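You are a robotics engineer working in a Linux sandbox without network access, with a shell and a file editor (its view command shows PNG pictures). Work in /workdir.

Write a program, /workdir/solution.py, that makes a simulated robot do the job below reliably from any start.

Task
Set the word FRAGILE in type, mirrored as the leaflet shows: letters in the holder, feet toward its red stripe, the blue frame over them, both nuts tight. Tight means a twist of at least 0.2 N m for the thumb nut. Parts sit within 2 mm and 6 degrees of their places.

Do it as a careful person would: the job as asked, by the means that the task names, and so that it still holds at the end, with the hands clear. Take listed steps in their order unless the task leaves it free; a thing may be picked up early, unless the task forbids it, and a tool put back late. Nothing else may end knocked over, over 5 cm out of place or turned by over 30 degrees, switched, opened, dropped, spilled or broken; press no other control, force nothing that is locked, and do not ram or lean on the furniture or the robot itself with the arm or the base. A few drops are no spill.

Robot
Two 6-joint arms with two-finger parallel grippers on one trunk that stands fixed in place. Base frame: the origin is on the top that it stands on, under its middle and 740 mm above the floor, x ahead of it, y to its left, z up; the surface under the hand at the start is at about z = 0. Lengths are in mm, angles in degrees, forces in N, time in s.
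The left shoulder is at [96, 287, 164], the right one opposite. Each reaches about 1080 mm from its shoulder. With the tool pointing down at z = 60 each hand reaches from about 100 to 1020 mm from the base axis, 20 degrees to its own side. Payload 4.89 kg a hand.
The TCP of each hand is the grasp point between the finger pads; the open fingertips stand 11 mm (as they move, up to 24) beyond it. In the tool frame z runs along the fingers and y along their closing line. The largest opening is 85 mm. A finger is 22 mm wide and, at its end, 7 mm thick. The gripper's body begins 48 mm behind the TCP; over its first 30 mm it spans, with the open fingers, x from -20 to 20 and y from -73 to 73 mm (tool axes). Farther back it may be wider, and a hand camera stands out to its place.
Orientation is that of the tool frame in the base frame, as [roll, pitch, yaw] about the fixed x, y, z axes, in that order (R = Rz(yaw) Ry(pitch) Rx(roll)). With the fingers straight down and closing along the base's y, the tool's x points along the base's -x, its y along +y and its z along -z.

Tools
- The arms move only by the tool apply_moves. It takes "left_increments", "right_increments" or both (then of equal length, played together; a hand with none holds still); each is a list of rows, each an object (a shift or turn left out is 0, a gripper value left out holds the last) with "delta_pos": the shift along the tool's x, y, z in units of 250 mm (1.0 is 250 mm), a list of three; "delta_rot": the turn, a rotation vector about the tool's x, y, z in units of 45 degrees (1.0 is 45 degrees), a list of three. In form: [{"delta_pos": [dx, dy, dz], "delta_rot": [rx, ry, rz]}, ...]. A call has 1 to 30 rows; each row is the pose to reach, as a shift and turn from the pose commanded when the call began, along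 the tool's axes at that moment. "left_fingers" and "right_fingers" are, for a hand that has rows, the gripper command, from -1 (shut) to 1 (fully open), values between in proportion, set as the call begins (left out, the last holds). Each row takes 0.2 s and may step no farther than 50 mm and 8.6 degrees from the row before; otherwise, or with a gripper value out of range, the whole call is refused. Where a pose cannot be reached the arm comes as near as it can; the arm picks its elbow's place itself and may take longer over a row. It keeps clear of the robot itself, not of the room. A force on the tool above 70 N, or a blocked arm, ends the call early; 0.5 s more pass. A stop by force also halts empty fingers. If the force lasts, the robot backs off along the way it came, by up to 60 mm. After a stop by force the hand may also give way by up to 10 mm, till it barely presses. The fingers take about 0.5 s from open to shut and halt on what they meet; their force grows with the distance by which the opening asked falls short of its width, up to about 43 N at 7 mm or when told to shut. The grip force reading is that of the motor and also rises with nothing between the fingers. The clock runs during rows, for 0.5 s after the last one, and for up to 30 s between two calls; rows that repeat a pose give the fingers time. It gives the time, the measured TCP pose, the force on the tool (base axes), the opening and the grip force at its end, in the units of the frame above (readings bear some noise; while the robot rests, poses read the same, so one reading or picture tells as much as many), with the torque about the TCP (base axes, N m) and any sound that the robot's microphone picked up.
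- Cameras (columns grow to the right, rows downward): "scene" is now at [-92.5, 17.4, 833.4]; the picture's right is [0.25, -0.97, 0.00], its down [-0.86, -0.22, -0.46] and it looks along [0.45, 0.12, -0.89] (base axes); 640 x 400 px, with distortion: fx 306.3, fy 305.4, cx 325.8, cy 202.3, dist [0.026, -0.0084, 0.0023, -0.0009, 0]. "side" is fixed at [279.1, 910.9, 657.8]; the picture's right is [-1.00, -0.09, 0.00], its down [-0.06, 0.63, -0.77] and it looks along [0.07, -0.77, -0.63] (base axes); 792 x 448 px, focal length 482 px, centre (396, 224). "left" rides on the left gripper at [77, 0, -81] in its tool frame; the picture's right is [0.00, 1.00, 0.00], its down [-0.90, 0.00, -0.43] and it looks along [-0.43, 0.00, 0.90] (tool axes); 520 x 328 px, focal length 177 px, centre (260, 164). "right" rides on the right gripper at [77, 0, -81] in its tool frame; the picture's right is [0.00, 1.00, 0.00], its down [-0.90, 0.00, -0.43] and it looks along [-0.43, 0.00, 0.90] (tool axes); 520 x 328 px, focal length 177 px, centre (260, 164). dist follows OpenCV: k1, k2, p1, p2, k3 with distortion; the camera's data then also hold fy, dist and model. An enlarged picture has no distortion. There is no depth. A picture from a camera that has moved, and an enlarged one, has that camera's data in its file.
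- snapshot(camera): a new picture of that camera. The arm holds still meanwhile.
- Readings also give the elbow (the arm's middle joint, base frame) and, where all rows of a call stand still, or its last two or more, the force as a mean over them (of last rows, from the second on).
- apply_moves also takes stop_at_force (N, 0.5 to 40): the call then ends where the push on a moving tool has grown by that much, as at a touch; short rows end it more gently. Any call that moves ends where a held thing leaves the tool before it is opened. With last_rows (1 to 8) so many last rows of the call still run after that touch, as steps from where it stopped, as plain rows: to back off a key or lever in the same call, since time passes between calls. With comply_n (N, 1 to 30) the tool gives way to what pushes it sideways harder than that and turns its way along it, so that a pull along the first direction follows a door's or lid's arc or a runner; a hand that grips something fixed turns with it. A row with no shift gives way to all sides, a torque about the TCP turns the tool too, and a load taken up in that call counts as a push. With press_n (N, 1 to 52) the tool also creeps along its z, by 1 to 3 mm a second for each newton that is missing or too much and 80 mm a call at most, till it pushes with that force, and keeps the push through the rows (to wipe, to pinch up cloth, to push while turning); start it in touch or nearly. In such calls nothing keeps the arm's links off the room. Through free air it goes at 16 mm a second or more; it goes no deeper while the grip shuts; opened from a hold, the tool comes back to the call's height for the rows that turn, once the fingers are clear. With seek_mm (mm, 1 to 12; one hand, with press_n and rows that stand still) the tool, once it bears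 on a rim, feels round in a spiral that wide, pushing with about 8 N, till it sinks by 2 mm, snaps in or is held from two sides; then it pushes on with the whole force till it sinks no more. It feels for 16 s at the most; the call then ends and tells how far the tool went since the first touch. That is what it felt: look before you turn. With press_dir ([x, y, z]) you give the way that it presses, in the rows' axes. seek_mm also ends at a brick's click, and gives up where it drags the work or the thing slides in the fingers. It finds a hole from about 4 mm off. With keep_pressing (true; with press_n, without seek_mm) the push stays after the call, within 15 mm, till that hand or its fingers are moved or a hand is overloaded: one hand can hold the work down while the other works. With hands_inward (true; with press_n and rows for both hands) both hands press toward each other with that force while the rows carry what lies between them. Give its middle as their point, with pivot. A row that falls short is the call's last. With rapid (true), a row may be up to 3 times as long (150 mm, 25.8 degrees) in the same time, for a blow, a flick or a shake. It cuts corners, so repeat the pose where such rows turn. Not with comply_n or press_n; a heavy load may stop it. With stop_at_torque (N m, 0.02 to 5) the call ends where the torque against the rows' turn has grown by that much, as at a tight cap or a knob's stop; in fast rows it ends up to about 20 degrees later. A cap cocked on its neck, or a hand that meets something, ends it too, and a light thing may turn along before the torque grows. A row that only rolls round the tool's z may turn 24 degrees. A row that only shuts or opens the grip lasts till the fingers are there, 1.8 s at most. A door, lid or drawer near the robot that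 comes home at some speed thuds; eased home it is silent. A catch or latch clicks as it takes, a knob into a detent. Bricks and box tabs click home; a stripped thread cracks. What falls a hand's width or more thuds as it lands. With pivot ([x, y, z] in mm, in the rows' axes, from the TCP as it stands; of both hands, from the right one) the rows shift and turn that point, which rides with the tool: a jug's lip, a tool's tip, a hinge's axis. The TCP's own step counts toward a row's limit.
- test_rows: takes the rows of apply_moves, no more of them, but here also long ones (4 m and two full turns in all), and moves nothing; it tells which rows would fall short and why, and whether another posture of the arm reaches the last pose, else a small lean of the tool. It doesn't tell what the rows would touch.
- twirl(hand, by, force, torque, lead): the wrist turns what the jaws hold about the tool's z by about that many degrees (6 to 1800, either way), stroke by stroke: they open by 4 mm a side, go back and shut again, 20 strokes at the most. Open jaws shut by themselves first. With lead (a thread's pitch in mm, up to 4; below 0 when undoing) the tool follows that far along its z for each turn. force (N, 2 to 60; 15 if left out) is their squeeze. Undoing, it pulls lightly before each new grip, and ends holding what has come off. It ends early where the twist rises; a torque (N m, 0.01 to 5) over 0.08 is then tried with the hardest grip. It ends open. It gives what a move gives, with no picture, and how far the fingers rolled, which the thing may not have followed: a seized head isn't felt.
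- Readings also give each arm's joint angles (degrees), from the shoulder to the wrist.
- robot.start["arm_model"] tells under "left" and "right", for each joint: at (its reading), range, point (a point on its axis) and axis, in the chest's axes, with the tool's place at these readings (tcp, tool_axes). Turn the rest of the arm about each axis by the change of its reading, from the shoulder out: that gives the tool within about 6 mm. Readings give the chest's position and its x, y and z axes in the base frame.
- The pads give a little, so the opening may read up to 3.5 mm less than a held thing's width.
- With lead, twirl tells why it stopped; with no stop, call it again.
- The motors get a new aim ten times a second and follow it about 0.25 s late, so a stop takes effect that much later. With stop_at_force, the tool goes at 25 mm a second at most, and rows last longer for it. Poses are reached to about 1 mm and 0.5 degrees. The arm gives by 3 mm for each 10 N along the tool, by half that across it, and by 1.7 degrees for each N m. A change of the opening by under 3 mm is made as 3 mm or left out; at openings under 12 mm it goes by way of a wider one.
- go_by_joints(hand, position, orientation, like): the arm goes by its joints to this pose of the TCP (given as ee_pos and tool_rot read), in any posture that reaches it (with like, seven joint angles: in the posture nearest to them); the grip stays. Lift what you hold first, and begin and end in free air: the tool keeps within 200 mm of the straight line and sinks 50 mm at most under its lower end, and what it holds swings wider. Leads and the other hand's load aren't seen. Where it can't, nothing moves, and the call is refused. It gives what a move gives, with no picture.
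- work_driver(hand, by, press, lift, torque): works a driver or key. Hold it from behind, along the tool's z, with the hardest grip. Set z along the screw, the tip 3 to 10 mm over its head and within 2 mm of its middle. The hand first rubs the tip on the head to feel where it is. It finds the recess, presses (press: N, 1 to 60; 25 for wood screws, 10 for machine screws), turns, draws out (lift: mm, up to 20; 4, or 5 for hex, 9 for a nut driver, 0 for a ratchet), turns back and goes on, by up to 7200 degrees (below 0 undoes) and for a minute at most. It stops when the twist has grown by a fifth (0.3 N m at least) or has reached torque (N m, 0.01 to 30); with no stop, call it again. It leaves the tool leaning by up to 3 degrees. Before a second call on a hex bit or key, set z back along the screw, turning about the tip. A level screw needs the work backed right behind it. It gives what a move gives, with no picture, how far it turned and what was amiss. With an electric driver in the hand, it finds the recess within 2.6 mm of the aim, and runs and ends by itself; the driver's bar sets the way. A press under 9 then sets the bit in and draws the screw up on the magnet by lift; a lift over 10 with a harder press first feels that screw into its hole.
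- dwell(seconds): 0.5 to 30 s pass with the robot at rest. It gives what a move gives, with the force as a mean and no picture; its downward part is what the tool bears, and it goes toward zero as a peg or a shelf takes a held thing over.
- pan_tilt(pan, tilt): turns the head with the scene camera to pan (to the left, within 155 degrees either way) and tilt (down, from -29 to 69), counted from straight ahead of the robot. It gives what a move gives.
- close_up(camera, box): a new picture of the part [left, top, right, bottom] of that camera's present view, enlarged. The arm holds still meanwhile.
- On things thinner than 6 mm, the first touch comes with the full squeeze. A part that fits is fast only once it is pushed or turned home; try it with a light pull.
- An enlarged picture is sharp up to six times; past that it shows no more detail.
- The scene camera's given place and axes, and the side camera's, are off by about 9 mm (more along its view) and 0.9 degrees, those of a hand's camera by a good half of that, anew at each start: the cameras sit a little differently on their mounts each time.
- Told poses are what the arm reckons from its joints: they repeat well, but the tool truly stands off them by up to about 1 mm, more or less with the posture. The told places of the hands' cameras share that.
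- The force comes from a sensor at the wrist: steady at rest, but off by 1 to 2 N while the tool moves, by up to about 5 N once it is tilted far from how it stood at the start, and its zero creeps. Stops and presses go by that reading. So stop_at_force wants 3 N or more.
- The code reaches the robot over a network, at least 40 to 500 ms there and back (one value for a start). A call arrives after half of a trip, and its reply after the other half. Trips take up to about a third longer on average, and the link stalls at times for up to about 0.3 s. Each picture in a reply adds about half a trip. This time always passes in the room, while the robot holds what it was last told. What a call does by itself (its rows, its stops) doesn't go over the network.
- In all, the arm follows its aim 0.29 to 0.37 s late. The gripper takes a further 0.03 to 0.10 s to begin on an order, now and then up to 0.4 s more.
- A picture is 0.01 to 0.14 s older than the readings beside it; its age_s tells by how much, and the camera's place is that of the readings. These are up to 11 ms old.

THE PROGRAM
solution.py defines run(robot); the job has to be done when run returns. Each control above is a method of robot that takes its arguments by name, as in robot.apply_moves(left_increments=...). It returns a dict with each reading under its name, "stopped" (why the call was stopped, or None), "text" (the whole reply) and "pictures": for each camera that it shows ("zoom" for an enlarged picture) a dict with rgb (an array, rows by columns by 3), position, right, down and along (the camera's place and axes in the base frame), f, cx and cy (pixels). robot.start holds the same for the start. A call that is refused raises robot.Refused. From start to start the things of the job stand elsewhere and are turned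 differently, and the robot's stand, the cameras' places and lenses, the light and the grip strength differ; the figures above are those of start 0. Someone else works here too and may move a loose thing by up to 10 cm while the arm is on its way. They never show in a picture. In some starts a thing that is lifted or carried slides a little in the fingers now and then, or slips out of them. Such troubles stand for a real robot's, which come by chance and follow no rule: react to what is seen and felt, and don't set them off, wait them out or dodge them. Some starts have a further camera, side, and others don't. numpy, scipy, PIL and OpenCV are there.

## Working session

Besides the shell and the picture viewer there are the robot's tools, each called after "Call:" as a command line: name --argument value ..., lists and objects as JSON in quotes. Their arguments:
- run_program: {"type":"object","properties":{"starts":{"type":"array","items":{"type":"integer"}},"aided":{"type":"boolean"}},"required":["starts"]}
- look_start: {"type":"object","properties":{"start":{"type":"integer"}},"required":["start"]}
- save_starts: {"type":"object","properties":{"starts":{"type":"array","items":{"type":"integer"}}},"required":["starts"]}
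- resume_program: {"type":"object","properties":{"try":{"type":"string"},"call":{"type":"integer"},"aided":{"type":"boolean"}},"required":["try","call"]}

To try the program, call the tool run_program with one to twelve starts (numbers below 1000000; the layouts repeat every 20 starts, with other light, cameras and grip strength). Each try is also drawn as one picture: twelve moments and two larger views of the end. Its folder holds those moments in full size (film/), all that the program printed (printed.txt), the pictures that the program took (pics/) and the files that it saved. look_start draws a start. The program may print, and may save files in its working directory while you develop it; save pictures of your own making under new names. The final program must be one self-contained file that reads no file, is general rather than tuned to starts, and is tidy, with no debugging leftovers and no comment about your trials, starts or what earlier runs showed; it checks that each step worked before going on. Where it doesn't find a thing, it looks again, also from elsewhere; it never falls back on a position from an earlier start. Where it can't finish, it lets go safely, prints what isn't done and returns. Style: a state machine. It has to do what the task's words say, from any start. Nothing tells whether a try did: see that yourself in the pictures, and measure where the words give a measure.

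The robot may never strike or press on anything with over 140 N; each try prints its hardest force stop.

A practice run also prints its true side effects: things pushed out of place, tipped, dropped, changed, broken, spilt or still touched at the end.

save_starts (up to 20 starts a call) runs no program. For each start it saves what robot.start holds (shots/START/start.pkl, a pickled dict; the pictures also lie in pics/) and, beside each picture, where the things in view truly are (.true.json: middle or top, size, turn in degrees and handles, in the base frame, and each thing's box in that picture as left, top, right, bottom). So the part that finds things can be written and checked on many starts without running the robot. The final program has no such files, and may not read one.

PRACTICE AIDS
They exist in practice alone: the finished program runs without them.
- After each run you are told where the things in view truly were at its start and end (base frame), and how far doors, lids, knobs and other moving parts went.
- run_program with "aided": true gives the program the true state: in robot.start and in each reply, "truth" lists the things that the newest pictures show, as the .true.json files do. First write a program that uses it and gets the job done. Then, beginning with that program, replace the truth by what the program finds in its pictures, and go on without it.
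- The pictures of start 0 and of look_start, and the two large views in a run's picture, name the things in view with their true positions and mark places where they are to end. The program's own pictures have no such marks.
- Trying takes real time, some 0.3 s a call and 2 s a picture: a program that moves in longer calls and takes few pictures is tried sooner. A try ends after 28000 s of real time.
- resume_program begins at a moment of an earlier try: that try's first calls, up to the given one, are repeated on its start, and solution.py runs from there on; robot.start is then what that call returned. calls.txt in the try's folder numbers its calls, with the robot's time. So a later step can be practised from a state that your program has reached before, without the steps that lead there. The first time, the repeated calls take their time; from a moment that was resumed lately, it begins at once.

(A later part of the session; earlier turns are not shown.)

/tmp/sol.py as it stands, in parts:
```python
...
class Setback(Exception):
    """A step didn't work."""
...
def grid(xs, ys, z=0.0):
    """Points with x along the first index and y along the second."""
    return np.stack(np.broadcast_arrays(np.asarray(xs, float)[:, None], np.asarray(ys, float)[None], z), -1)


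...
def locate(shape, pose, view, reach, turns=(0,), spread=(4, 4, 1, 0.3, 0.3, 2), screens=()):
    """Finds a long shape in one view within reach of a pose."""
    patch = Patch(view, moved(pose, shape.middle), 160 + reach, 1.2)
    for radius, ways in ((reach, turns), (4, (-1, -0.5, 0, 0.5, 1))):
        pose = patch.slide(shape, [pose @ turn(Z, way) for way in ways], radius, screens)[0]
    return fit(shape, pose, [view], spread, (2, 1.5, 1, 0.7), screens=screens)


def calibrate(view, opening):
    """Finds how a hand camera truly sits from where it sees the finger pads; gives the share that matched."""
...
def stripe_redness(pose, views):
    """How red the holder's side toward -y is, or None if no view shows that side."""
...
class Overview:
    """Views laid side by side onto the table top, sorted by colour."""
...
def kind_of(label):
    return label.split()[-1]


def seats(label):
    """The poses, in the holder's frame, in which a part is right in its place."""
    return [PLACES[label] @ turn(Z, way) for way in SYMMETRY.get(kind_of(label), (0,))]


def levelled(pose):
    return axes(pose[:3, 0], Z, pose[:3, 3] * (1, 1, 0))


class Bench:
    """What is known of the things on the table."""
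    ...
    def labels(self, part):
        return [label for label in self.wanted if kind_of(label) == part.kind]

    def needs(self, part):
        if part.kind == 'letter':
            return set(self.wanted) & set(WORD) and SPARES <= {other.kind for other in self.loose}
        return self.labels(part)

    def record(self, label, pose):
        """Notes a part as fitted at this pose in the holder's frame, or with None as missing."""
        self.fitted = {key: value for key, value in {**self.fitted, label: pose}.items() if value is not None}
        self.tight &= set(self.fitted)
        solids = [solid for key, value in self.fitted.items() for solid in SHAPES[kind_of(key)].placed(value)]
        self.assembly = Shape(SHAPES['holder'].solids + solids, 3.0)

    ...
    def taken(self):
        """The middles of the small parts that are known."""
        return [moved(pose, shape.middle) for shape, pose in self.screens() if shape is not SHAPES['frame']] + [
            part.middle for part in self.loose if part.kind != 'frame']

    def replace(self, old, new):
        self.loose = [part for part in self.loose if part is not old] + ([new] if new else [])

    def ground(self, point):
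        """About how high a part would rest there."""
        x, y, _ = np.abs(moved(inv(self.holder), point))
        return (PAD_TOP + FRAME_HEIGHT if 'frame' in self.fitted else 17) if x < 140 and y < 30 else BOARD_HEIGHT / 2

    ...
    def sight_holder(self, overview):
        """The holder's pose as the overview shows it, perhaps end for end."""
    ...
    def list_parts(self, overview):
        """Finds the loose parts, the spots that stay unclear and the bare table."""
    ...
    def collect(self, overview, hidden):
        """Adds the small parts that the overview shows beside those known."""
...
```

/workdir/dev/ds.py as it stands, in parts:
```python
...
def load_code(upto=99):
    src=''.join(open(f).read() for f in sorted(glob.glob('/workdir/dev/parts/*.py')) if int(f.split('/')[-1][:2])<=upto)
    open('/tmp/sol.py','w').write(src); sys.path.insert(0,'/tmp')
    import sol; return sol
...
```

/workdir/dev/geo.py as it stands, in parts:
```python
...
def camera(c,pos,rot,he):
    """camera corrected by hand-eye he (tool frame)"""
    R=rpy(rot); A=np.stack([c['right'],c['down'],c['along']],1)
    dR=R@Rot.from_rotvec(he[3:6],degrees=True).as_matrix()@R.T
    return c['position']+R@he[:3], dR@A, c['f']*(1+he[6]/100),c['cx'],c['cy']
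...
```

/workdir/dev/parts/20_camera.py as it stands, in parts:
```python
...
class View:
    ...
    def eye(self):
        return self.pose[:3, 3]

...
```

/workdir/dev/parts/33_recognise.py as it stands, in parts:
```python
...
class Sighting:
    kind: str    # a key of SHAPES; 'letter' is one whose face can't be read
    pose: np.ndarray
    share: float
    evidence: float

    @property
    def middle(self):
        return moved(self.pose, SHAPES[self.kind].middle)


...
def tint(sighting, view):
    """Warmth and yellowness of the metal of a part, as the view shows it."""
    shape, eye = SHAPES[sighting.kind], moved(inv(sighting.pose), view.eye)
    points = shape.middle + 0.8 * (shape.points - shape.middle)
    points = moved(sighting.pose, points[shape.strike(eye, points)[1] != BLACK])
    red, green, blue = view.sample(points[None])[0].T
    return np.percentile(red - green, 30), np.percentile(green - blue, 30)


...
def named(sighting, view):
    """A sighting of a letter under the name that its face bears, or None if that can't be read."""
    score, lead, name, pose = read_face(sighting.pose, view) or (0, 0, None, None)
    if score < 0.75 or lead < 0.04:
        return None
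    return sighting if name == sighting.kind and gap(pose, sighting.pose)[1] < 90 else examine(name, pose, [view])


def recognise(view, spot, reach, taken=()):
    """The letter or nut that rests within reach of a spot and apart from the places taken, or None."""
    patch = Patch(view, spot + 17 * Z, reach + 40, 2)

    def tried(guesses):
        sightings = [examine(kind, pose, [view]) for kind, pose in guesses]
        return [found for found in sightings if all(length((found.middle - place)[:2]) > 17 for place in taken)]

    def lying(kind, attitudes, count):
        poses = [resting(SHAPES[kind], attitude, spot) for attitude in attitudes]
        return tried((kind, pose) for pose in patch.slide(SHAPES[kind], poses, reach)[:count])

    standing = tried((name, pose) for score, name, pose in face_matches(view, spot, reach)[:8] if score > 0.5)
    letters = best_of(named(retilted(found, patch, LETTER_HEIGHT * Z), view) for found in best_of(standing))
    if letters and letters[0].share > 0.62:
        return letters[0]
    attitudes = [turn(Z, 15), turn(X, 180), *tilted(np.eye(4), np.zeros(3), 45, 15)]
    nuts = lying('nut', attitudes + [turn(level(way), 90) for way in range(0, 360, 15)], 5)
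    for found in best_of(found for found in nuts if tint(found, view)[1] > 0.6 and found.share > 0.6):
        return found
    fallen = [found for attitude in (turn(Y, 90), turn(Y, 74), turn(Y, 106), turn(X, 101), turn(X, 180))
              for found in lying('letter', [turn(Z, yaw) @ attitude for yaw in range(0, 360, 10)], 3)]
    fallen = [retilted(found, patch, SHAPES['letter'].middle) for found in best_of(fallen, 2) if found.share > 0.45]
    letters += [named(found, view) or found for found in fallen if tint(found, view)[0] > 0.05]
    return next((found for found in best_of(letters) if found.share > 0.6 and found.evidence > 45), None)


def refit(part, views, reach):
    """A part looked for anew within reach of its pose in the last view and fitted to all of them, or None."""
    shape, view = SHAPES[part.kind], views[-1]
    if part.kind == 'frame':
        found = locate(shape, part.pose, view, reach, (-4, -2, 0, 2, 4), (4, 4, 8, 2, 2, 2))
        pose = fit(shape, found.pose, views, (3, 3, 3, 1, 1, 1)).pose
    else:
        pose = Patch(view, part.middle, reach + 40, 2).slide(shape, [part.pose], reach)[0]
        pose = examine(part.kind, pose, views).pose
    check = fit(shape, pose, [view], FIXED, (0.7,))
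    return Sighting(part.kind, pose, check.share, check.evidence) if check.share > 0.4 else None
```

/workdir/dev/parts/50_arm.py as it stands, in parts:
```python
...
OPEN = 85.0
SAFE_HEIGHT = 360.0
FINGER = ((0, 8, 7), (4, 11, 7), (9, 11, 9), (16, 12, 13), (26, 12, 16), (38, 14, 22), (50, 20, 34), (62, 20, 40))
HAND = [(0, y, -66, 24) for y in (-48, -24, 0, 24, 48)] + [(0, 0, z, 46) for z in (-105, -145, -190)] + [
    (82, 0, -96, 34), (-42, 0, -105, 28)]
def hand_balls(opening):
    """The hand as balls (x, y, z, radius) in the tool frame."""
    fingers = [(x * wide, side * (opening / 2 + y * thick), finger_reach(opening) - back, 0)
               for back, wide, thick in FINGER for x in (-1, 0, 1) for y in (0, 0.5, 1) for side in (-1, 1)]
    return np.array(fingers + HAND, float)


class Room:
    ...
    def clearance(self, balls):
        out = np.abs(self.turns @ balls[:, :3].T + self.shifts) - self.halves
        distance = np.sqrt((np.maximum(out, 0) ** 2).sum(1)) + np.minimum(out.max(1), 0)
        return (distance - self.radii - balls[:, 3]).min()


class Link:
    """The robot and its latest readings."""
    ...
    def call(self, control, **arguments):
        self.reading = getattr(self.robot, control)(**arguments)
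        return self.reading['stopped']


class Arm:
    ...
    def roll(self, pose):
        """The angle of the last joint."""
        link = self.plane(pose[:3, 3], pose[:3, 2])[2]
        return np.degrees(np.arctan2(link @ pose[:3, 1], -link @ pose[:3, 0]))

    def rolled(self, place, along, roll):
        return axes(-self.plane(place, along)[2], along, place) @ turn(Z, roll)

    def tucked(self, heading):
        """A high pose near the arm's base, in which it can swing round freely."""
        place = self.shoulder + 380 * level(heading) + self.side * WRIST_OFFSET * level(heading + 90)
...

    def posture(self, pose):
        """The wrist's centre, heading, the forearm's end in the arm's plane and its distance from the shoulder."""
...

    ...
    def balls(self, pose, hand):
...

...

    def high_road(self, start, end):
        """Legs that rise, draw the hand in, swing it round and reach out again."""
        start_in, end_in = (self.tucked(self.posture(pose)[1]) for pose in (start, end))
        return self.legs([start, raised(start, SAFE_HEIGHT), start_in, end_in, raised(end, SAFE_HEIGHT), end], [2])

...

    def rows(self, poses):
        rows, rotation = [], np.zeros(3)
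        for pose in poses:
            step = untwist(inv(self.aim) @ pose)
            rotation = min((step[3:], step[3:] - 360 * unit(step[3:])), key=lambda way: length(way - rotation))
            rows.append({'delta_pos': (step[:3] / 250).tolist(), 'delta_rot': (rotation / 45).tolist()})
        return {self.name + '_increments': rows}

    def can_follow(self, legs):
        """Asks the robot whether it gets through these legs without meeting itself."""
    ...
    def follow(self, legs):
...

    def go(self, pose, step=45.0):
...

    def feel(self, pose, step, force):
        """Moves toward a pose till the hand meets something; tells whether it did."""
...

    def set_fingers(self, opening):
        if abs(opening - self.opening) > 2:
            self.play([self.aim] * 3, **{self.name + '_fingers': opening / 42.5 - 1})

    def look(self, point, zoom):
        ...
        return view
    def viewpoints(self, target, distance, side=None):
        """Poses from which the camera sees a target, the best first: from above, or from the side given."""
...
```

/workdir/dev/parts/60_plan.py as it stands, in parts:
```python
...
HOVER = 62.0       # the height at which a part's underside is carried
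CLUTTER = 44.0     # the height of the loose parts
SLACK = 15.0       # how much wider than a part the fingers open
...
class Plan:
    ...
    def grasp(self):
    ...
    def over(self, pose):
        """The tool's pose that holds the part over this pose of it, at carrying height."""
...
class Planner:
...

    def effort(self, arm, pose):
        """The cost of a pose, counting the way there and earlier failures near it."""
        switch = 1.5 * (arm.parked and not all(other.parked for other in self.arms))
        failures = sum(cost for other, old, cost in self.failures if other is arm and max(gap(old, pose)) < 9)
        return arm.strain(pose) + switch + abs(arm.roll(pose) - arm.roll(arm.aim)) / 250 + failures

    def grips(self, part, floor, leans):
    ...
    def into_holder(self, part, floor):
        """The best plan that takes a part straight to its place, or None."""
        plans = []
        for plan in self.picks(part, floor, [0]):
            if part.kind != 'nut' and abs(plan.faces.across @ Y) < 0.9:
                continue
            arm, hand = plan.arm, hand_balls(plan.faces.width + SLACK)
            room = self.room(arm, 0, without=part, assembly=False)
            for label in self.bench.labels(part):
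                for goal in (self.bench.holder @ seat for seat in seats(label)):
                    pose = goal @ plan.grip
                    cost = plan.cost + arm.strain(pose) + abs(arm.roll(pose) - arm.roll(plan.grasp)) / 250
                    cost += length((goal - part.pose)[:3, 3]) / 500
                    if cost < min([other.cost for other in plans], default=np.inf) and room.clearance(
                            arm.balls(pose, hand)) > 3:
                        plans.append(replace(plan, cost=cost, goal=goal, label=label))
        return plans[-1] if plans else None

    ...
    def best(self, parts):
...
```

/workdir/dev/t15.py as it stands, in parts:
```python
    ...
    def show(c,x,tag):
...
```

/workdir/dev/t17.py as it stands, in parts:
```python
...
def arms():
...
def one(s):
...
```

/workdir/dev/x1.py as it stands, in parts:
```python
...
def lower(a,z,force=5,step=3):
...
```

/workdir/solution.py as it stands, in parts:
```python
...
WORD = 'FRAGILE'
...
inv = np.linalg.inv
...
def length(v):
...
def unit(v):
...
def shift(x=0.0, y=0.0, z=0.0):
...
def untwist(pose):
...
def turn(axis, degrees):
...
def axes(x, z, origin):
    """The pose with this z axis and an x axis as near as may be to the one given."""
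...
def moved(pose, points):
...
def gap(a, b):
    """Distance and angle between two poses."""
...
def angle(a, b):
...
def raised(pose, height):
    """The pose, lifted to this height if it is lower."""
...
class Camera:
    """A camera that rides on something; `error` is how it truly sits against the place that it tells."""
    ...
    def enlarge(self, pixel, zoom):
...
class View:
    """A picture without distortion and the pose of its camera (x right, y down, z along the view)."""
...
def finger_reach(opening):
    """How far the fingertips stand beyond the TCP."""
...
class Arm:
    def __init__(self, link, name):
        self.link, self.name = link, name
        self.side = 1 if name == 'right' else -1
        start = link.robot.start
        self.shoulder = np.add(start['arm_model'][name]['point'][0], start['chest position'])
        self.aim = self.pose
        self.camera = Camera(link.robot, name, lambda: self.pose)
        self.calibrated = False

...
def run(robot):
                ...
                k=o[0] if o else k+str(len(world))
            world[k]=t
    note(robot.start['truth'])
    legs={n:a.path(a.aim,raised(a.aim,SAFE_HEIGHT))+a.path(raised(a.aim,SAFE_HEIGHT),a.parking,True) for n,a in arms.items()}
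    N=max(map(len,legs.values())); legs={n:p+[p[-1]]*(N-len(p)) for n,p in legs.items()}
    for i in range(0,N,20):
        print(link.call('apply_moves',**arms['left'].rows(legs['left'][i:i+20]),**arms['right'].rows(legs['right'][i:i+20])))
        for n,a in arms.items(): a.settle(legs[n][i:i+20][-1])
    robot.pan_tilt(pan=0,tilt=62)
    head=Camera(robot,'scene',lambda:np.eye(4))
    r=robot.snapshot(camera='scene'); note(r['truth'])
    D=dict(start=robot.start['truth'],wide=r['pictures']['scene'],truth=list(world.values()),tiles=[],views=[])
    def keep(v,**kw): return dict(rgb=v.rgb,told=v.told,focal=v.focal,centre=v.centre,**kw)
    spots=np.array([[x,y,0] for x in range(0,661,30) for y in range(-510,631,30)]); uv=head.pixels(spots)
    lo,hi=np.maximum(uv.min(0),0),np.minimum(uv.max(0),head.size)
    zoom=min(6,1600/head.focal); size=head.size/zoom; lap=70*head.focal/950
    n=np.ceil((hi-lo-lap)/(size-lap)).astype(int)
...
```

```bash
cd /workdir/dev; python - <<'E'
def sub(f,a,b):
    s=open('parts/'+f).read(); assert a in s,(f,a); open('parts/'+f,'w').write(s.replace(a,b,1))
sub('33_recognise.py',"return np.percentile(red - green, 30), np.percentile(green - blue, 30)","return np.median(red - blue), np.percentile(green - blue, 30)")
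sub('33_recognise.py',"tint(found, view)[0] > 0.05]","tint(found, view)[0] > 0.28]")
s=open('parts/50_arm.py').read()
a=s.index('    def high_road'); b=s.index('    def rows')
s=s[:a]+'''    def high_road(self, start, end, height=SAFE_HEIGHT):
        """Legs that rise, draw the hand in, swing it round and reach out again."""
        start_in, end_in = (self.tucked(self.side * min(self.side * self.posture(pose)[1], 30)) for pose in (start, end))
        return self.legs([start, raised(start, height), start_in, end_in, raised(end, height), end], [2])

    def route(self, start, end, room, hand):
        """The lowest clear way between two poses as a list of legs, or None."""
        ends = [(pose[:3, 3], room.clearance(self.balls(pose, hand)) - 1) for pose in (start, end)]

        def clear(pose):
            margin = min(12, *(least + 0.1 * length(pose[:3, 3] - place) for place, least in ends))
            return room.clearance(self.balls(pose, hand)) >= margin

        in_front = all(self.side * self.posture(pose)[1] > -100 for pose in (start, end))
        low_roads = (self.legs([start, raised(start, height), raised(end, height), end], arcs)
                     for height in HEIGHTS for arcs in ([], [1]) if in_front)
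        for legs in itertools.chain(low_roads, (self.high_road(start, end, height) for height in HEIGHTS[2:])):
            poses = [start] + sum(legs, [])
            halves = [shift(*(b - a)[:3, 3] / 2) @ a for a, b in zip(poses, poses[1:])]
            if all(np.isfinite(self.strain(pose)) for pose in poses[3:]) and all(map(clear, poses + halves)):
                return legs
        return None

'''+s[b:]
s=s.replace("SAFE_HEIGHT = 360.0\n","SAFE_HEIGHT = 360.0\nHEIGHTS = (0, 115, 150, 210, 290, SAFE_HEIGHT)    # at which the hand may travel\n")
open('parts/50_arm.py','w').write(s)
E
cat > parts/70_job.py <<'E'
# ---------------------------------------------------------------- the job

State = Enum('State', 'SURVEY TAKE_STOCK CHOOSE SEARCH INSPECT APPROACH PICK CARRY SET_DOWN ALIGN INSERT CHECK '
                      'TIGHTEN VERIFY RECOVER GIVE_UP DONE')
MOST_SETBACKS, MOST_STEPS = 14, 400
TORQUE, LEAD = 0.35, 1.0


class Job:
    """The state machine: each state is a method that gives the next state or raises a Setback."""

    def __init__(self, robot):
        self.link = Link(robot)
        self.arms = [Arm(self.link, name) for name in ('left', 'right')]
        self.arm = self.arms[0]
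        self.bench = Bench()
        self.planner = Planner(self.bench, self.arms)
        self.head = self.head_views = self.sighted = None
        self.part = self.plan = self.label = self.descent = None
        self.views = []
        self.holding, self.swept, self.setbacks = False, False, 0

    def run(self):
        state = State.SURVEY
        for step in itertools.count():
            try:
                state = getattr(self, state.name.lower())()
            except (Setback, self.link.robot.Refused) as setback:
                print(f'{state.name}: {setback}')
                self.setbacks += 1
                state = State.DONE if state is State.GIVE_UP else State.RECOVER
            if state is State.DONE:
                return
            if self.setbacks > MOST_SETBACKS or step > MOST_STEPS:
                state = State.GIVE_UP

    # ---- moving and looking

    def park(self, arm):
        if not arm.parked:
            legs = self.bench.leaflet is not None and arm.route(
                arm.aim, arm.parking, self.planner.room(arm, CLUTTER), hand_balls(arm.opening))
            arm.follow(legs or arm.high_road(arm.aim, arm.parking))

    def travel(self, arm, pose, hand=None, without=None):
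        """Takes a hand to a pose by a clear way; tells whether there was one."""
        room = self.planner.room(arm, CLUTTER, without=without, doubt=6 if self.bench.holder is not None else 25)
        legs = arm.route(arm.aim, pose, room, hand_balls(arm.opening) if hand is None else hand)
        for other in self.arms:
            if legs and other is not arm:
                self.park(other)
        if legs is None or not arm.can_follow(legs):
            return False
        self.arm = arm
        arm.follow(legs)
        return True

    def calibrate_camera(self, arm):
        if not arm.camera.calibrated:
            arm.set_fingers(OPEN)
            view = arm.camera.look(moved(arm.pose, -30 * Z), 1.6)
            arm.camera.calibrated = calibrate(view, OPEN) > 0.6
        return arm.camera.calibrated

    def look_at(self, target, distance, zoom, side=None, arm=None):
        """A hand camera's view of a target, from above or from a side, or None if no hand gets there."""
        options = [(cost + self.planner.switch(each) + 3 * (each is not (arm or each)), each, pose)
                   for each in self.arms for cost, pose in each.viewpoints(target, distance, side)]
        rooms = {each: self.planner.room(each, CLUTTER, doubt=20) for each in self.arms}
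        clear = ((each, pose) for _, each, pose in sorted(options, key=lambda option: option[0])
                 if rooms[each].clearance(each.balls(pose, hand_balls(OPEN))) > 6)
        for each, pose in itertools.islice(clear, 12):
            if self.travel(each, pose) and self.calibrate_camera(each):
                return each.look(target, zoom)
        return None

    def head_tiles(self):
        """Enlarged views of the head camera that cover the table."""
        if self.head is None:
            self.link.call('pan_tilt', pan=0, tilt=62)
            self.head = Camera(self.link.robot, 'scene', lambda: np.eye(4), (20, 20, 20, 0.08, 0.08, 0.9))
        head = self.head
        pixels = head.pixels(grid(range(0, 661, 30), range(-510, 631, 30))).reshape(-1, 2)
        zoom = min(6, 1600 / head.focal)
        size, overlap = head.size / zoom, 0.074 * head.focal
        low, high = np.maximum(pixels.min(0), 0), np.minimum(pixels.max(0), head.size)
        counts = np.ceil((high - low - overlap) / (size - overlap)).astype(int)
        centres = np.array(list(itertools.product(*map(np.linspace, low + size / 2, high - size / 2, counts))))
        return [head.enlarge(centre, zoom) for centre in centres
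                if (np.abs(pixels - centre) < (size - overlap) / 2).all(1).any()]

    def holder_views(self, pose):
        """Measures the holder from both its sides and tells its ends apart by the stripe; gives the views."""
        bench, views = self.bench, []
        for way in sorted((-1, 1), key=lambda way: way * pose[0, 1]):
            view = self.look_at(moved(pose, 20 * Z), 200, 1.3, unit(Z + 0.6 * way * pose[:3, 1]))
            if view:
                views.append(view)
                pose = locate(bench.assembly, pose, view, 30 if len(views) == 1 else 5, range(-4, 5, 2)).pose
        found = fit(bench.assembly, pose, views, (3, 3, 0.5, 0.1, 0.1, 1))
        if found.share < 0.4:
            raise Setback("the holder wasn't found")
        poses = [levelled(found.pose) @ turn(Z, way) for way in (0, 180)]
        redness = [stripe_redness(pose, views) for pose in poses]
        redness = [0.35 if value is None else value for value in redness]
        if abs(redness[0] - redness[1]) < 0.2:
            raise Setback("the holder's stripe wasn't found")
        bench.holder = poses[np.argmax(redness)]
        return views

    def see_holder(self, view, screens):
        """The holder's pose as one close view shows it."""
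        bench = self.bench
        found = fit(bench.assembly, bench.holder, [view], (2.5, 2.5, 0.8, 0.12, 0.12, 1), screens=screens)
        if found.share < 0.35:
            raise Setback("the holder isn't where it was")
        bench.holder = levelled(found.pose)
        return found.pose

    def see_held(self, view):
        """Measures how the part sits in the fingers; gives its pose."""
        plan, shape = self.plan, SHAPES[self.plan.part.kind]
        spread = (3, 0.25, 1.5, 0.4, 3, 0.4)
        found = fit(shape, view.tool @ inv(plan.grip), [view], spread, basis=view.tool)
        if found.share < 0.55:
            slides = (view.tool @ shift(x, 0, z) @ turn(Y, way) @ inv(plan.grip)
                      for x in (-4, 0, 4) for z in (-4, 0, 4, 8) for way in (-12, 0, 12))
            found = max((fit(shape, pose, [view], spread, basis=view.tool) for pose in slides), key=lambda f: f.share)
        if found.share < 0.4:
            raise Setback("the part isn't seen in the fingers")
        plan.grip = inv(found.pose) @ view.tool
        return found.pose

    def held_pose(self):
        return self.arm.pose @ inv(self.plan.grip)

    def let_go(self, slack):
        """Opens the fingers a little and draws them back."""
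        arm = self.arm
        arm.set_fingers(min(arm.opening + slack, OPEN))
        self.holding = False
        arm.go(arm.aim @ shift(z=-55), 20)

    # ---- the states

    def survey(self):
        for arm in self.arms:
            self.park(arm)
        self.head_views = self.head_tiles()
        self.sighted = self.bench.sight_holder(Overview(self.head_views))
        return State.TAKE_STOCK

    def take_stock(self):
        bench = self.bench
        self.views = self.holder_views(levelled(self.sighted))
        for label in reversed(PLACES):
            if label in bench.fitted or label == self.label:
                bench.record(label, bench.seated(label, self.views))
        sighted = min((self.sighted @ turn(Z, way) for way in (0, 180)), key=lambda pose: gap(pose, bench.holder)[1])
        view = self.head_views[0]
        self.head.error = inv(view.told) @ bench.holder @ inv(sighted) @ view.pose
        fit(bench.assembly, bench.holder, self.head_views, FIXED, (2, 1.5, 1, 1, 0.7, 0.7), camera=self.head)
        bench.list_parts(Overview(self.head_views))
        return State.CHOOSE

    def choose(self):
        bench = self.bench
        for self.label in NUTS:
            if self.label in bench.fitted and self.label not in bench.tight:
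                return State.TIGHTEN
        self.label = None
        if not bench.wanted:
            return State.VERIFY
        self.plan = self.planner.best([part for part in bench.loose if bench.labels(part)])
        if self.plan is None:
            return State.SEARCH
        self.part = self.plan.part
        return State.INSPECT

    def search(self):
        """Looks with a hand at what the head couldn't tell, and then all over the table."""
        bench = self.bench
        doubtful = [part for part in bench.loose if part.kind == 'letter' or bench.labels(part)]
        for self.part in (part for part in doubtful if not part.inspected):
            self.plan = None
            return State.INSPECT
        self.plan = self.planner.best([part for part in doubtful if bench.needs(part)])
        if self.plan:
            self.part = self.plan.part
            return State.INSPECT
        if bench.unclear:
            spot = bench.unclear.pop(0)
            view = self.look_at(spot + 17 * Z, 175, 2.2)
            bench.replace(None, view and recognise(view, spot, 22, bench.taken()))
        elif not self.swept:
            self.swept = True
            targets = grid((160, 330, 480), (450, 160, -130, -400)).reshape(-1, 3)
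            views = filter(None, (self.look_at(target, 290, 1.3) for target in targets))
            bench.collect(Overview(list(views)), np.False_)
        else:
            raise Setback(f"no part that can be taken was found for: {', '.join(bench.wanted)}")
        return State.CHOOSE

    def inspect(self):
        """A first close look at the part, from another side than the one from which it is to be taken."""
        bench, plan, part = self.bench, self.plan, self.part
        part.inspected, frame = True, part.kind == 'frame'
        sides = [unit(Z + 0.45 * way * plan.grasp[:3, 1]) for way in (-1, 1)] if plan else [None]
        side = min(sides, key=lambda side: min([np.inf] + [
            cost for cost, _ in (plan.arm if plan else self.arm).viewpoints(part.middle, 175, side)]))
        view = self.look_at(part.middle, 230 if frame else 175, 1.3 if frame else 2.2, side, plan and plan.arm)
        if view is None:
            raise Setback(f'no hand gets a view of the {part.kind}')
        bench.replace(part, None)
        spot = part.middle * (1, 1, 0) + bench.ground(part.middle) * Z
        found = refit(part, [view], 20) if frame else recognise(view, spot, 14, bench.taken())
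        self.views = [view]
        if found and found.kind == 'letter' and found.pose[2, 2] > -0.5:
            facing = self.look_at(found.middle, 190, 2.6, unit(found.pose[:3, 2] + 0.8 * Z))
            found = facing and refit(found, [view, facing], 6)
            found = found and (named(found, facing) or found)
            self.views = [facing, view]
        if found is None:
            raise Setback(f"the {part.kind} isn't where it was seen")
        self.part = replace(found, inspected=True)
        bench.replace(None, self.part)
        return State.APPROACH if bench.needs(self.part) else State.CHOOSE

    def approach(self):
        """Brings the open hand before the part and looks once more, at the part and at its neighbours."""
        bench, arrived = self.bench, None
        for _ in range(8):
            self.plan = plan = self.planner.best([self.part])
            if plan is None:
                return State.CHOOSE
            arm = plan.arm
            if arrived is arm and max(gap(arm.aim, plan.standoff)) < 14:
                return State.PICK
            if not self.travel(arm, plan.standoff):
                self.planner.failures.append((arm, plan.grasp, np.inf))
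                continue
            if not self.calibrate_camera(arm):
                raise Setback(f"the {arm.name} camera doesn't see its fingers")
            arm.set_fingers(plan.faces.width + SLACK)
            view = arm.look(self.part.middle, 1.1 if self.part.kind == 'frame' else 2.2)
            arrived, views = arm, self.views + [view]
            found = refit(self.part, views, 6)
            if found is None:
                raise Setback(f"the {self.part.kind} isn't where it was seen")
            bench.replace(self.part, found)
            self.part = found
            for other in bench.loose:
                if other is not found and other.kind != 'frame' and length(other.middle - found.middle) < 80:
                    bench.replace(other, refit(other, views, 8) or other)
        raise Setback(f'no way to the {self.part.kind} was found')

    def pick(self):
        arm, plan = self.arm, self.plan
        room = self.planner.room(arm, CLUTTER, without=plan.part)
        carry = arm.route(plan.over(plan.part.pose), plan.over(plan.goal), room, plan.balls())
        if carry is None or not arm.can_follow([[plan.grasp, plan.over(plan.part.pose)], *carry, [plan.goal @ plan.grip]]):
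            self.planner.failures.append((arm, plan.goal @ plan.grip, np.inf))
            self.planner.failures.append((arm, plan.grasp, 2))
            return State.APPROACH
        self.planner.failures.append((arm, plan.grasp, 3))
        arm.go(plan.standoff)
        if arm.feel(plan.grasp, 5, 8) and gap(arm.pose, plan.grasp)[0] > 2.5:
            raise Setback('the fingers met something')
        arm.set_fingers(0)
        if not -3.7 < arm.opening - plan.faces.width < 1.7:
            raise Setback(f'the fingers missed the {plan.part.kind}')
        self.holding, self.label = True, plan.label
        self.bench.replace(plan.part, None)
        return State.CARRY

    def carry(self):
        arm, plan = self.arm, self.plan
        arm.go(plan.over(plan.part.pose), 20)
        if not self.travel(arm, plan.over(plan.goal), plan.balls()):
            raise Setback(f'there is no way on with the {plan.part.kind}')
        self.descent = 0
        return State.ALIGN if plan.label else State.SET_DOWN

    def set_down(self):
        """Sets the part on the table, to be taken anew."""
        arm, plan = self.arm, self.plan
        self.see_held(arm.look(moved(self.held_pose(), SHAPES[plan.part.kind].middle), 2))
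        arm.go(plan.over(plan.goal))
        arm.feel(shift(z=12) @ plan.goal @ plan.grip, 5, 6) or arm.feel(shift(z=-4) @ plan.goal @ plan.grip, 1.5, 4)
        self.part = replace(plan.part, pose=self.held_pose(), inspected=False)
        self.let_go(SLACK)
        self.bench.replace(None, self.part)
        return State.CHOOSE

    def align(self):
        """Brings the part right over its place, seeing both in one picture."""
        arm, plan, shape = self.arm, self.plan, SHAPES[self.plan.part.kind]
        for _ in range(4):
            between = moved(self.held_pose(), shape.middle) - 14 * Z
            view = arm.look(between, 1.15 if plan.label == 'frame' else 1.8)
            held = self.see_held(view)
            holder = self.see_holder(view, [(shape, held)])
            plan.goal = min((holder @ seat for seat in seats(plan.label)), key=lambda goal: gap(goal, held)[1])
            if plan.part.kind == 'nut':
                plan.goal = axes(held[:3, 0], Z, plan.goal[:3, 3])
            self.descent = inv(view.tool) @ plan.goal @ plan.grip
            underside = shape.corners[shape.corners[:, 2] < 0.1]
            miss = moved(held, underside) - moved(plan.goal, underside)
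            if length(miss[:, :2]).max() < (1 if plan.label == 'frame' else 0.7):
                break
            seat = arm.aim @ self.descent
            arm.go(shift(z=HOVER - plan.goal[2, 3]) @ seat)
            self.descent = inv(arm.aim) @ seat
        return State.INSERT

    def insert(self):
        arm, plan = self.arm, self.plan
        seat = arm.aim @ self.descent
        first_touch, seated, force = {'frame': (29, 2.5, 14), 'nut': (11, 8, 5)}.get(plan.part.kind, (10, 2.5, 8))
        arm.feel(shift(z=first_touch) @ seat, 5, 6) or arm.feel(shift(z=-2.5) @ seat, 1.5, force)
        height = arm.pose[2, 3] - seat[2, 3]
        if height > seated:
            print(f'The {plan.label} stopped {height:.1f} mm above its place.')
            self.setbacks += 1
            arm.go(shift(z=HOVER - plan.goal[2, 3]) @ seat, 10)
            return State.ALIGN
        if plan.part.kind == 'nut':
            self.bench.record(plan.label, shift(z=height) @ PLACES[plan.label])
            arm.set_fingers(plan.faces.width + 11)
            self.holding = False
            return State.TIGHTEN
        self.let_go(11)
        return State.CHECK

    def check(self):
        bench, label = self.bench, self.label
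        place = bench.holder @ PLACES[label]
        view = self.arm.look(moved(place, SHAPES[kind_of(label)].middle), 1.1 if label == 'frame' else 1.8)
        bench.record(label, bench.fitted.get(label, PLACES[label]))
        self.see_holder(view, [])
        bench.record(label, bench.seated(label, [view]))
        if label not in bench.fitted:
            raise Setback(f"the {label} isn't in its place")
        return State.CHOOSE

    def tighten(self):
        bench, label = self.bench, self.label
        centre = moved(bench.holder, PLACES[label][:3, 3] + (6.5 + finger_reach(25)) * Z)
        if length(self.arm.aim[:3, 3] - centre) > 25:
            options = [(arm, arm.rolled(centre + 50 * Z, -Z, roll)) for arm in self.arms for roll in (-90, 0, 90)]
            options.sort(key=lambda option: self.planner.effort(*option))
            if not any(self.travel(arm, pose) for arm, pose in options):
                raise Setback(f'no hand gets to the {label}')
            self.arm.set_fingers(40)
            self.see_holder(self.arm.look(centre - 24 * Z, 1.8), [])
        arm = self.arm
        for _ in range(6):
            pose = arm.rolled(centre, -Z, arm.roll(arm.aim))
            if arm.feel(pose, 5, 10) and gap(arm.pose, pose)[0] > 3:
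                raise Setback(f'the fingers met something at the {label}')
            stopped = self.link.call('twirl', hand=arm.name, by=1800, lead=LEAD, torque=TORQUE)
            arm.aim = arm.pose
            centre[:2] = arm.pose[:2, 3]
            if stopped:
                break
        self.let_go(4)
        view = arm.look(centre - 24 * Z, 1.8)
        self.see_holder(view, [(SHAPES['nut'], bench.holder @ PLACES[label])])
        bench.record(label, bench.seated(label, [view]))
        down = label in bench.fitted and bench.fitted[label][2, 3] < PLACES[label][2, 3] + 1.8
        if not (down and 'torque asked' in (stopped or '')):
            raise Setback(f"the {label} isn't tight: {stopped or 'it turns freely'}")
        bench.tight.add(label)
        return State.CHOOSE

    def verify(self):
        bench = self.bench
        views = self.holder_views(bench.holder)
        amiss = [label for label in PLACES if bench.seated(label, views) is None]
        for arm in self.arms:
            self.park(arm)
        print(f"Not seen in place: {', '.join(amiss)}." if amiss else f'{WORD} is set, framed and clamped.')
        return State.DONE

    def recover(self):
        """Puts back what the hand still holds and draws it clear."""
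        arm, plan = self.arm, self.plan
        arm.aim = arm.pose
        if self.holding and arm.opening > 8:
            self.holding = False
            arm.go(raised(arm.aim, plan.over(self.held_pose())[2, 3]), 10)
            self.travel(arm, plan.over(plan.part.pose), plan.balls())
            arm.feel(shift(z=-HOVER - 20) @ arm.aim, 3, 5)
        if arm.aim[2, 3] < CLUTTER + 40:
            self.let_go(11 if arm.opening < 36 or self.plan.part.kind == 'frame' else 0)
        self.holding = False
        return State.SURVEY

    def give_up(self):
        bench = self.bench
        undone = [label for label in PLACES if label not in (bench.tight if label in NUTS else bench.fitted)]
        print(f"Giving up. Not done: {', '.join(undone) or 'the last check'}.")
        self.recover()
        for arm in self.arms:
            self.park(arm)
        return State.DONE


def run(robot):
    Job(robot).run()
E
python - <<'E'
def sub(f,a,b):
    s=open('/workdir/dev/parts/'+f).read(); assert a in s,(f,a); open('/workdir/dev/parts/'+f,'w').write(s.replace(a,b,1))
sub('33_recognise.py',"""    share: float
    evidence: float

    @property
    def middle""","""    share: float
    evidence: float
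    inspected: bool = False    # by a hand camera

    @property
    def middle""")
sub('33_recognise.py',"return Sighting(part.kind, pose, check.share, check.evidence) if","return replace(part, pose=pose, share=check.share, evidence=check.evidence) if")
sub('60_plan.py','''    def effort(self, arm, pose):
        """The cost of a pose, counting the way there and earlier failures near it."""
        switch = 1.5 * (arm.parked and not all(other.parked for other in self.arms))
        failures = sum(cost for other, old, cost in self.failures if other is arm and max(gap(old, pose)) < 9)
        return arm.strain(pose) + switch + abs(arm.roll(pose) - arm.roll(arm.aim)) / 250 + failures
''','''    def switch(self, arm):
        """The cost of going over to this arm."""
        return 1.5 * (arm.parked and not all(other.parked for other in self.arms))

    def effort(self, arm, pose, start=None):
        """The cost of a pose, counting the way there and earlier failures near it."""
        strain = arm.strain(pose)
        if np.isfinite(strain):
            strain += sum(cost for other, old, cost in self.failures if other is arm and max(gap(old, pose)) < 9)
            strain += abs(arm.roll(pose) - arm.roll(arm.aim if start is None else start)) / 250
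        return strain + (self.switch(arm) if start is None else 0)
''')
sub('60_plan.py','''                    cost = plan.cost + arm.strain(pose) + abs(arm.roll(pose) - arm.roll(plan.grasp)) / 250
                    cost += length((goal - part.pose)[:3, 3]) / 500
''','''                    cost = plan.cost + self.effort(arm, pose, plan.grasp) + length((goal - part.pose)[:3, 3]) / 500
''')
sub('60_plan.py','''            pose = goal @ plan.grip
            cost = arm.strain(pose) + abs(arm.roll(pose) - arm.roll(plan.grasp)) / 120 + rank / 6
''','''            cost = self.effort(arm, goal @ plan.grip, plan.grasp) + rank / 6
''')
E
cat > tail_dbg.py <<'E'


# ======== development logging (not part of the final file)
import pickle as _pk, time as _time, builtins as _bi, traceback as _tb
_LOG = open('log.txt', 'w'); _J = [None]; _REC = []
def _t(): return _J[0].link.reading.get('time_s', 0) if _J[0] else 0
def log(*a): _LOG.write(f'{_t():7.1f} ' + ' '.join(map(str, a)) + '\n'); _LOG.flush()
def print(*a): log('##', *a); _bi.print(f'{_t():.0f}', *[str(x)[:150] for x in a])
def _p(T): return np.r_[T[:3, 3].round(1), round(np.degrees(np.arctan2(T[1, 0], T[0, 0])), 1), round(angle(T[:3, 2], Z), 1)].tolist()
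_N = [0]
_vi = View.__init__
def _vinit(self, rgb, told, focal, centre, camera):
    _vi(self, rgb, told, focal, centre, camera); _N[0] += 1; self.n = _N[0]
    _pk.dump(dict(rgb=cv2.imencode('.png', rgb)[1], told=told, focal=focal, centre=centre, name=camera.name, mount=camera.mount, error=camera.error,
                  opening=_J[0].link.reading.get(camera.name + '_width')), open(f'v{self.n:03d}.pkl', 'wb'))
View.__init__ = _vinit
def _wrap(cls, name, show):
    f = getattr(cls, name) if cls else globals()[name]
    def g(*a, **k):
        t = _time.process_time(); r = f(*a, **k)
        try: s = show(r, *a, **k)
        except Exception as e: s = 'LOGERR ' + repr(e)
        if s is not None: log('  ', name, s, f'[{_time.process_time() - t:.1f}s]')
        return r
    setattr(cls, name, g) if cls else globals().__setitem__(name, g)
def _s(x): return x and f'{x.kind} {_p(x.pose)} sh {x.share:.2f} ev {x.evidence:.0f}'
_wrap(None, 'recognise', lambda r, v, spot, *a: f'v{v.n} {spot.round()} -> {_s(r)}')
_wrap(None, 'refit', lambda r, p, vs, *a: f'{[v.n for v in vs]} {p.kind} {_p(p.pose)} -> {_s(r)}')
_wrap(None, 'calibrate', lambda r, v, o: f'v{v.n} {r:.2f} {untwist(v.camera.error).round(2)}')
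_wrap(Bench, 'seated', lambda r, b, l, vs: f'{l} {[v.n for v in vs]} {r is not None and _p(r)}')
_wrap(Planner, 'best', lambda r, *a: r and f'{r.part.kind} {r.arm.name} {r.label} cost {r.cost:.1f} w {r.faces.width} grasp {_p(r.grasp)} goal {_p(r.goal)}')
_wrap(Job, 'travel', lambda r, j, arm, pose, *a, **k: f'{arm.name} {_p(pose)} {r}')
_wrap(Job, 'holder_views', lambda r, j, p: f'{[v.n for v in r]} {_p(j.bench.holder)}')
_wrap(Job, 'see_holder', lambda r, j, v, s: f'v{v.n} {_p(r)} sh {_LF[0].share:.2f}')
_wrap(Job, 'see_held', lambda r, j, v: f'v{v.n} {_p(r)} sh {_LF[0].share:.2f} in tool {untwist(j.plan.grip).round(1)}')
_wrap(Arm, 'feel', lambda r, a, p, *x: f'{r} to {_p(p)} at {_p(a.pose)} F {a.force}')
_wrap(Arm, 'set_fingers', lambda r, a, o: f'{o} -> {a.opening}')
_wrap(Link, 'call', lambda r, l, c, **k: (f'{c} {r} ' + (l.reading['text'].split('time_s')[0][:300] if c == 'twirl' else '')) if r or c == 'twirl' else None)
_LF = [None]; _fit = fit
def fit(*a, **k):
    _LF[0] = _fit(*a, **k); return _LF[0]
def _state(name):
    f = getattr(Job, name)
    def g(self):
        _J[0] = self; log(name.upper(), self.label or '')
        b = self.bench
        _REC.append((name, _N[0], dict(holder=b.holder, leaflet=b.leaflet, risers=b.risers, fitted=b.fitted, bare=b.bare, tight=set(b.tight),
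                                       loose=[(x.kind, x.pose) for x in b.loose]), self.plan and self.plan.grip, self.label))
        _pk.dump(_REC, open('states.pkl', 'wb'))
        if name == STOP_AT and len(b.fitted) >= STOP_FITTED: return State.DONE
        return f(self)
    setattr(Job, name, g)
STOP_AT, STOP_FITTED = None, 0
for _st in State:
    if _st is not State.DONE: _state(_st.name.lower())
E
cat > mk.sh <<'E'
#!/bin/bash
# mk.sh [extra python lines]: builds solution.py with the debug tail;  mk.sh final: clean file
cd /workdir/dev
if [ "$1" = final ]; then cat parts/*.py > ../solution.py; else { cat parts/*.py tail_dbg.py; echo "$1"; } > ../solution.py; fi
python -m pyflakes ../solution.py 2>/dev/null; python -c "import ast;ast.parse(open('/workdir/solution.py').read())"; wc -l ../solution.py
E
chmod +x mk.sh; export OMP_NUM_THREADS=1; python t17.py | grep -o '[A-Za-z]*[^ ]*X[^ ]*' ; ./mk.sh "STOP_AT,STOP_FITTED='choose',2"
```

```text
220.]](19,X,17,0s)
Er(6,X,15,0s)
Fr(2,X,8,0s)
1773 ../solution.py
```

Call:
run_program --starts '[120,123]' --aided true

```text
start 120: the program ran to its end; ended at 114 s after 88 calls; force stops 0; side effects: none; picture: runs/017_start120/film.png
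truly, at the start (base frame, mm): type holder middle [304.0, 74.0, 20.0], turned 76.0 degrees; letter g type middle [347.0, 538.0, 18.0], turned -1.0 degrees; letter e type middle [400.0, -16.0, 18.0], turned 86.0 degrees; letter i type middle [328.0, 423.0, 24.0], turned -85.0 degrees; letter r type middle [279.0, 375.0, 24.0], turned 126.0 degrees; letter f type middle [428.0, 220.0, 18.0], turned 146.0 degrees; letter l type middle [199.0, 170.0, 18.0], turned 34.0 degrees; letter a type middle [441.0, 406.0, 21.0], turned -91.0 degrees; clamp frame middle [328.0, -135.0, 22.0], turned 0.0 degrees; thumb nut middle [288.0, -220.0, 13.0], turned 90.0 degrees; thumb nut middle [339.0, -230.0, 13.0], turned 9.0 degrees; letter p type middle [388.0, 307.0, 24.0], turned -88.0 degrees; type leaflet middle [573.0, 90.0, 133.0], turned -90.0 degrees; type board middle [328.0, 365.0, 3.0], turned -90.0 degrees; clamp board middle [328.0, -175.0, 9.0], turned -90.0 degrees; letter t type middle [268.0, 423.0, 24.0], turned -93.0 degrees
truly, at the end (base frame, mm): type holder middle [304.0, 74.0, 20.0], turned 76.0 degrees; letter g type middle [347.0, 538.0, 18.0], turned -1.0 degrees; letter e type middle [287.0, 4.0, 32.0], turned 76.0 degrees; letter i type middle [328.0, 423.0, 24.0], turned -85.0 degrees; letter r type middle [279.0, 375.0, 24.0], turned 126.0 degrees; letter f type middle [321.0, 144.0, 32.0], turned 76.0 degrees; letter l type middle [199.0, 170.0, 18.0], turned 34.0 degrees; letter a type middle [441.0, 406.0, 21.0], turned -91.0 degrees; clamp frame middle [328.0, -135.0, 22.0], turned 0.0 degrees; thumb nut middle [288.0, -220.0, 13.0], turned 90.0 degrees; thumb nut middle [339.0, -230.0, 13.0], turned 9.0 degrees; letter p type middle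 [388.0, 307.0, 24.0], turned -88.0 degrees; type board middle [328.0, 365.0, 3.0], turned -90.0 degrees; type leaflet middle [573.0, 90.0, 133.0], turned -90.0 degrees; letter t type middle [268.0, 423.0, 24.0], turned -93.0 degrees; clamp board middle [328.0, -175.0, 9.0], turned -90.0 degrees

start 123: the program ran to its end; ended at 122 s after 92 calls; force stops 0; side effects: none; picture: runs/017_start123/film.png
truly, at the start (base frame, mm): type holder middle [243.0, -5.0, 20.0], turned 5.0 degrees; letter g type middle [362.0, 77.0, 18.0], turned 21.0 degrees; letter e type middle [387.0, 263.0, 22.0], turned -135.0 degrees; letter i type middle [268.0, 313.0, 24.0], turned -17.0 degrees; letter r type middle [236.0, 256.0, 24.0], turned 142.0 degrees; letter f type middle [161.0, 99.0, 18.0], turned -42.0 degrees; letter l type middle [493.0, 286.0, 18.0], turned 75.0 degrees; letter a type middle [136.0, 162.0, 18.0], turned -38.0 degrees; clamp frame middle [275.0, -235.0, 22.0], turned -1.0 degrees; thumb nut middle [277.0, -294.0, 13.0], turned -120.0 degrees; thumb nut middle [292.0, -345.0, 13.0], turned 131.0 degrees; type leaflet middle [523.0, -13.0, 133.0], turned -91.0 degrees; letter p type middle [338.0, 207.0, 24.0], turned -88.0 degrees; type board middle [278.0, 265.0, 3.0], turned -90.0 degrees; letter t type middle [218.0, 323.0, 24.0], turned -93.0 degrees; clamp board middle [274.0, -275.0, 9.0], turned -91.0 degrees
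truly, at the end (base frame, mm): type holder middle [243.0, -5.0, 20.0], turned 5.0 degrees; letter g type middle [243.0, -5.0, 32.0], turned 5.0 degrees; letter e type middle [387.0, 263.0, 22.0], turned -135.0 degrees; letter i type middle [268.0, 313.0, 24.0], turned -17.0 degrees; letter r type middle [236.0, 256.0, 24.0], turned 142.0 degrees; letter f type middle [315.0, 2.0, 32.0], turned 5.0 degrees; letter l type middle [493.0, 286.0, 18.0], turned 75.0 degrees; letter a type middle [136.0, 162.0, 18.0], turned -38.0 degrees; clamp frame middle [275.0, -235.0, 22.0], turned -1.0 degrees; thumb nut middle [277.0, -294.0, 13.0], turned -120.0 degrees; thumb nut middle [292.0, -345.0, 13.0], turned 131.0 degrees; type leaflet middle [523.0, -13.0, 133.0], turned -91.0 degrees; letter p type middle [338.0, 207.0, 24.0], turned -88.0 degrees; type board middle [278.0, 265.0, 3.0], turned -90.0 degrees; clamp board middle [274.0, -275.0, 9.0], turned -91.0 degrees; letter t type middle [218.0, 323.0, 24.0], turned -93.0 degrees
```

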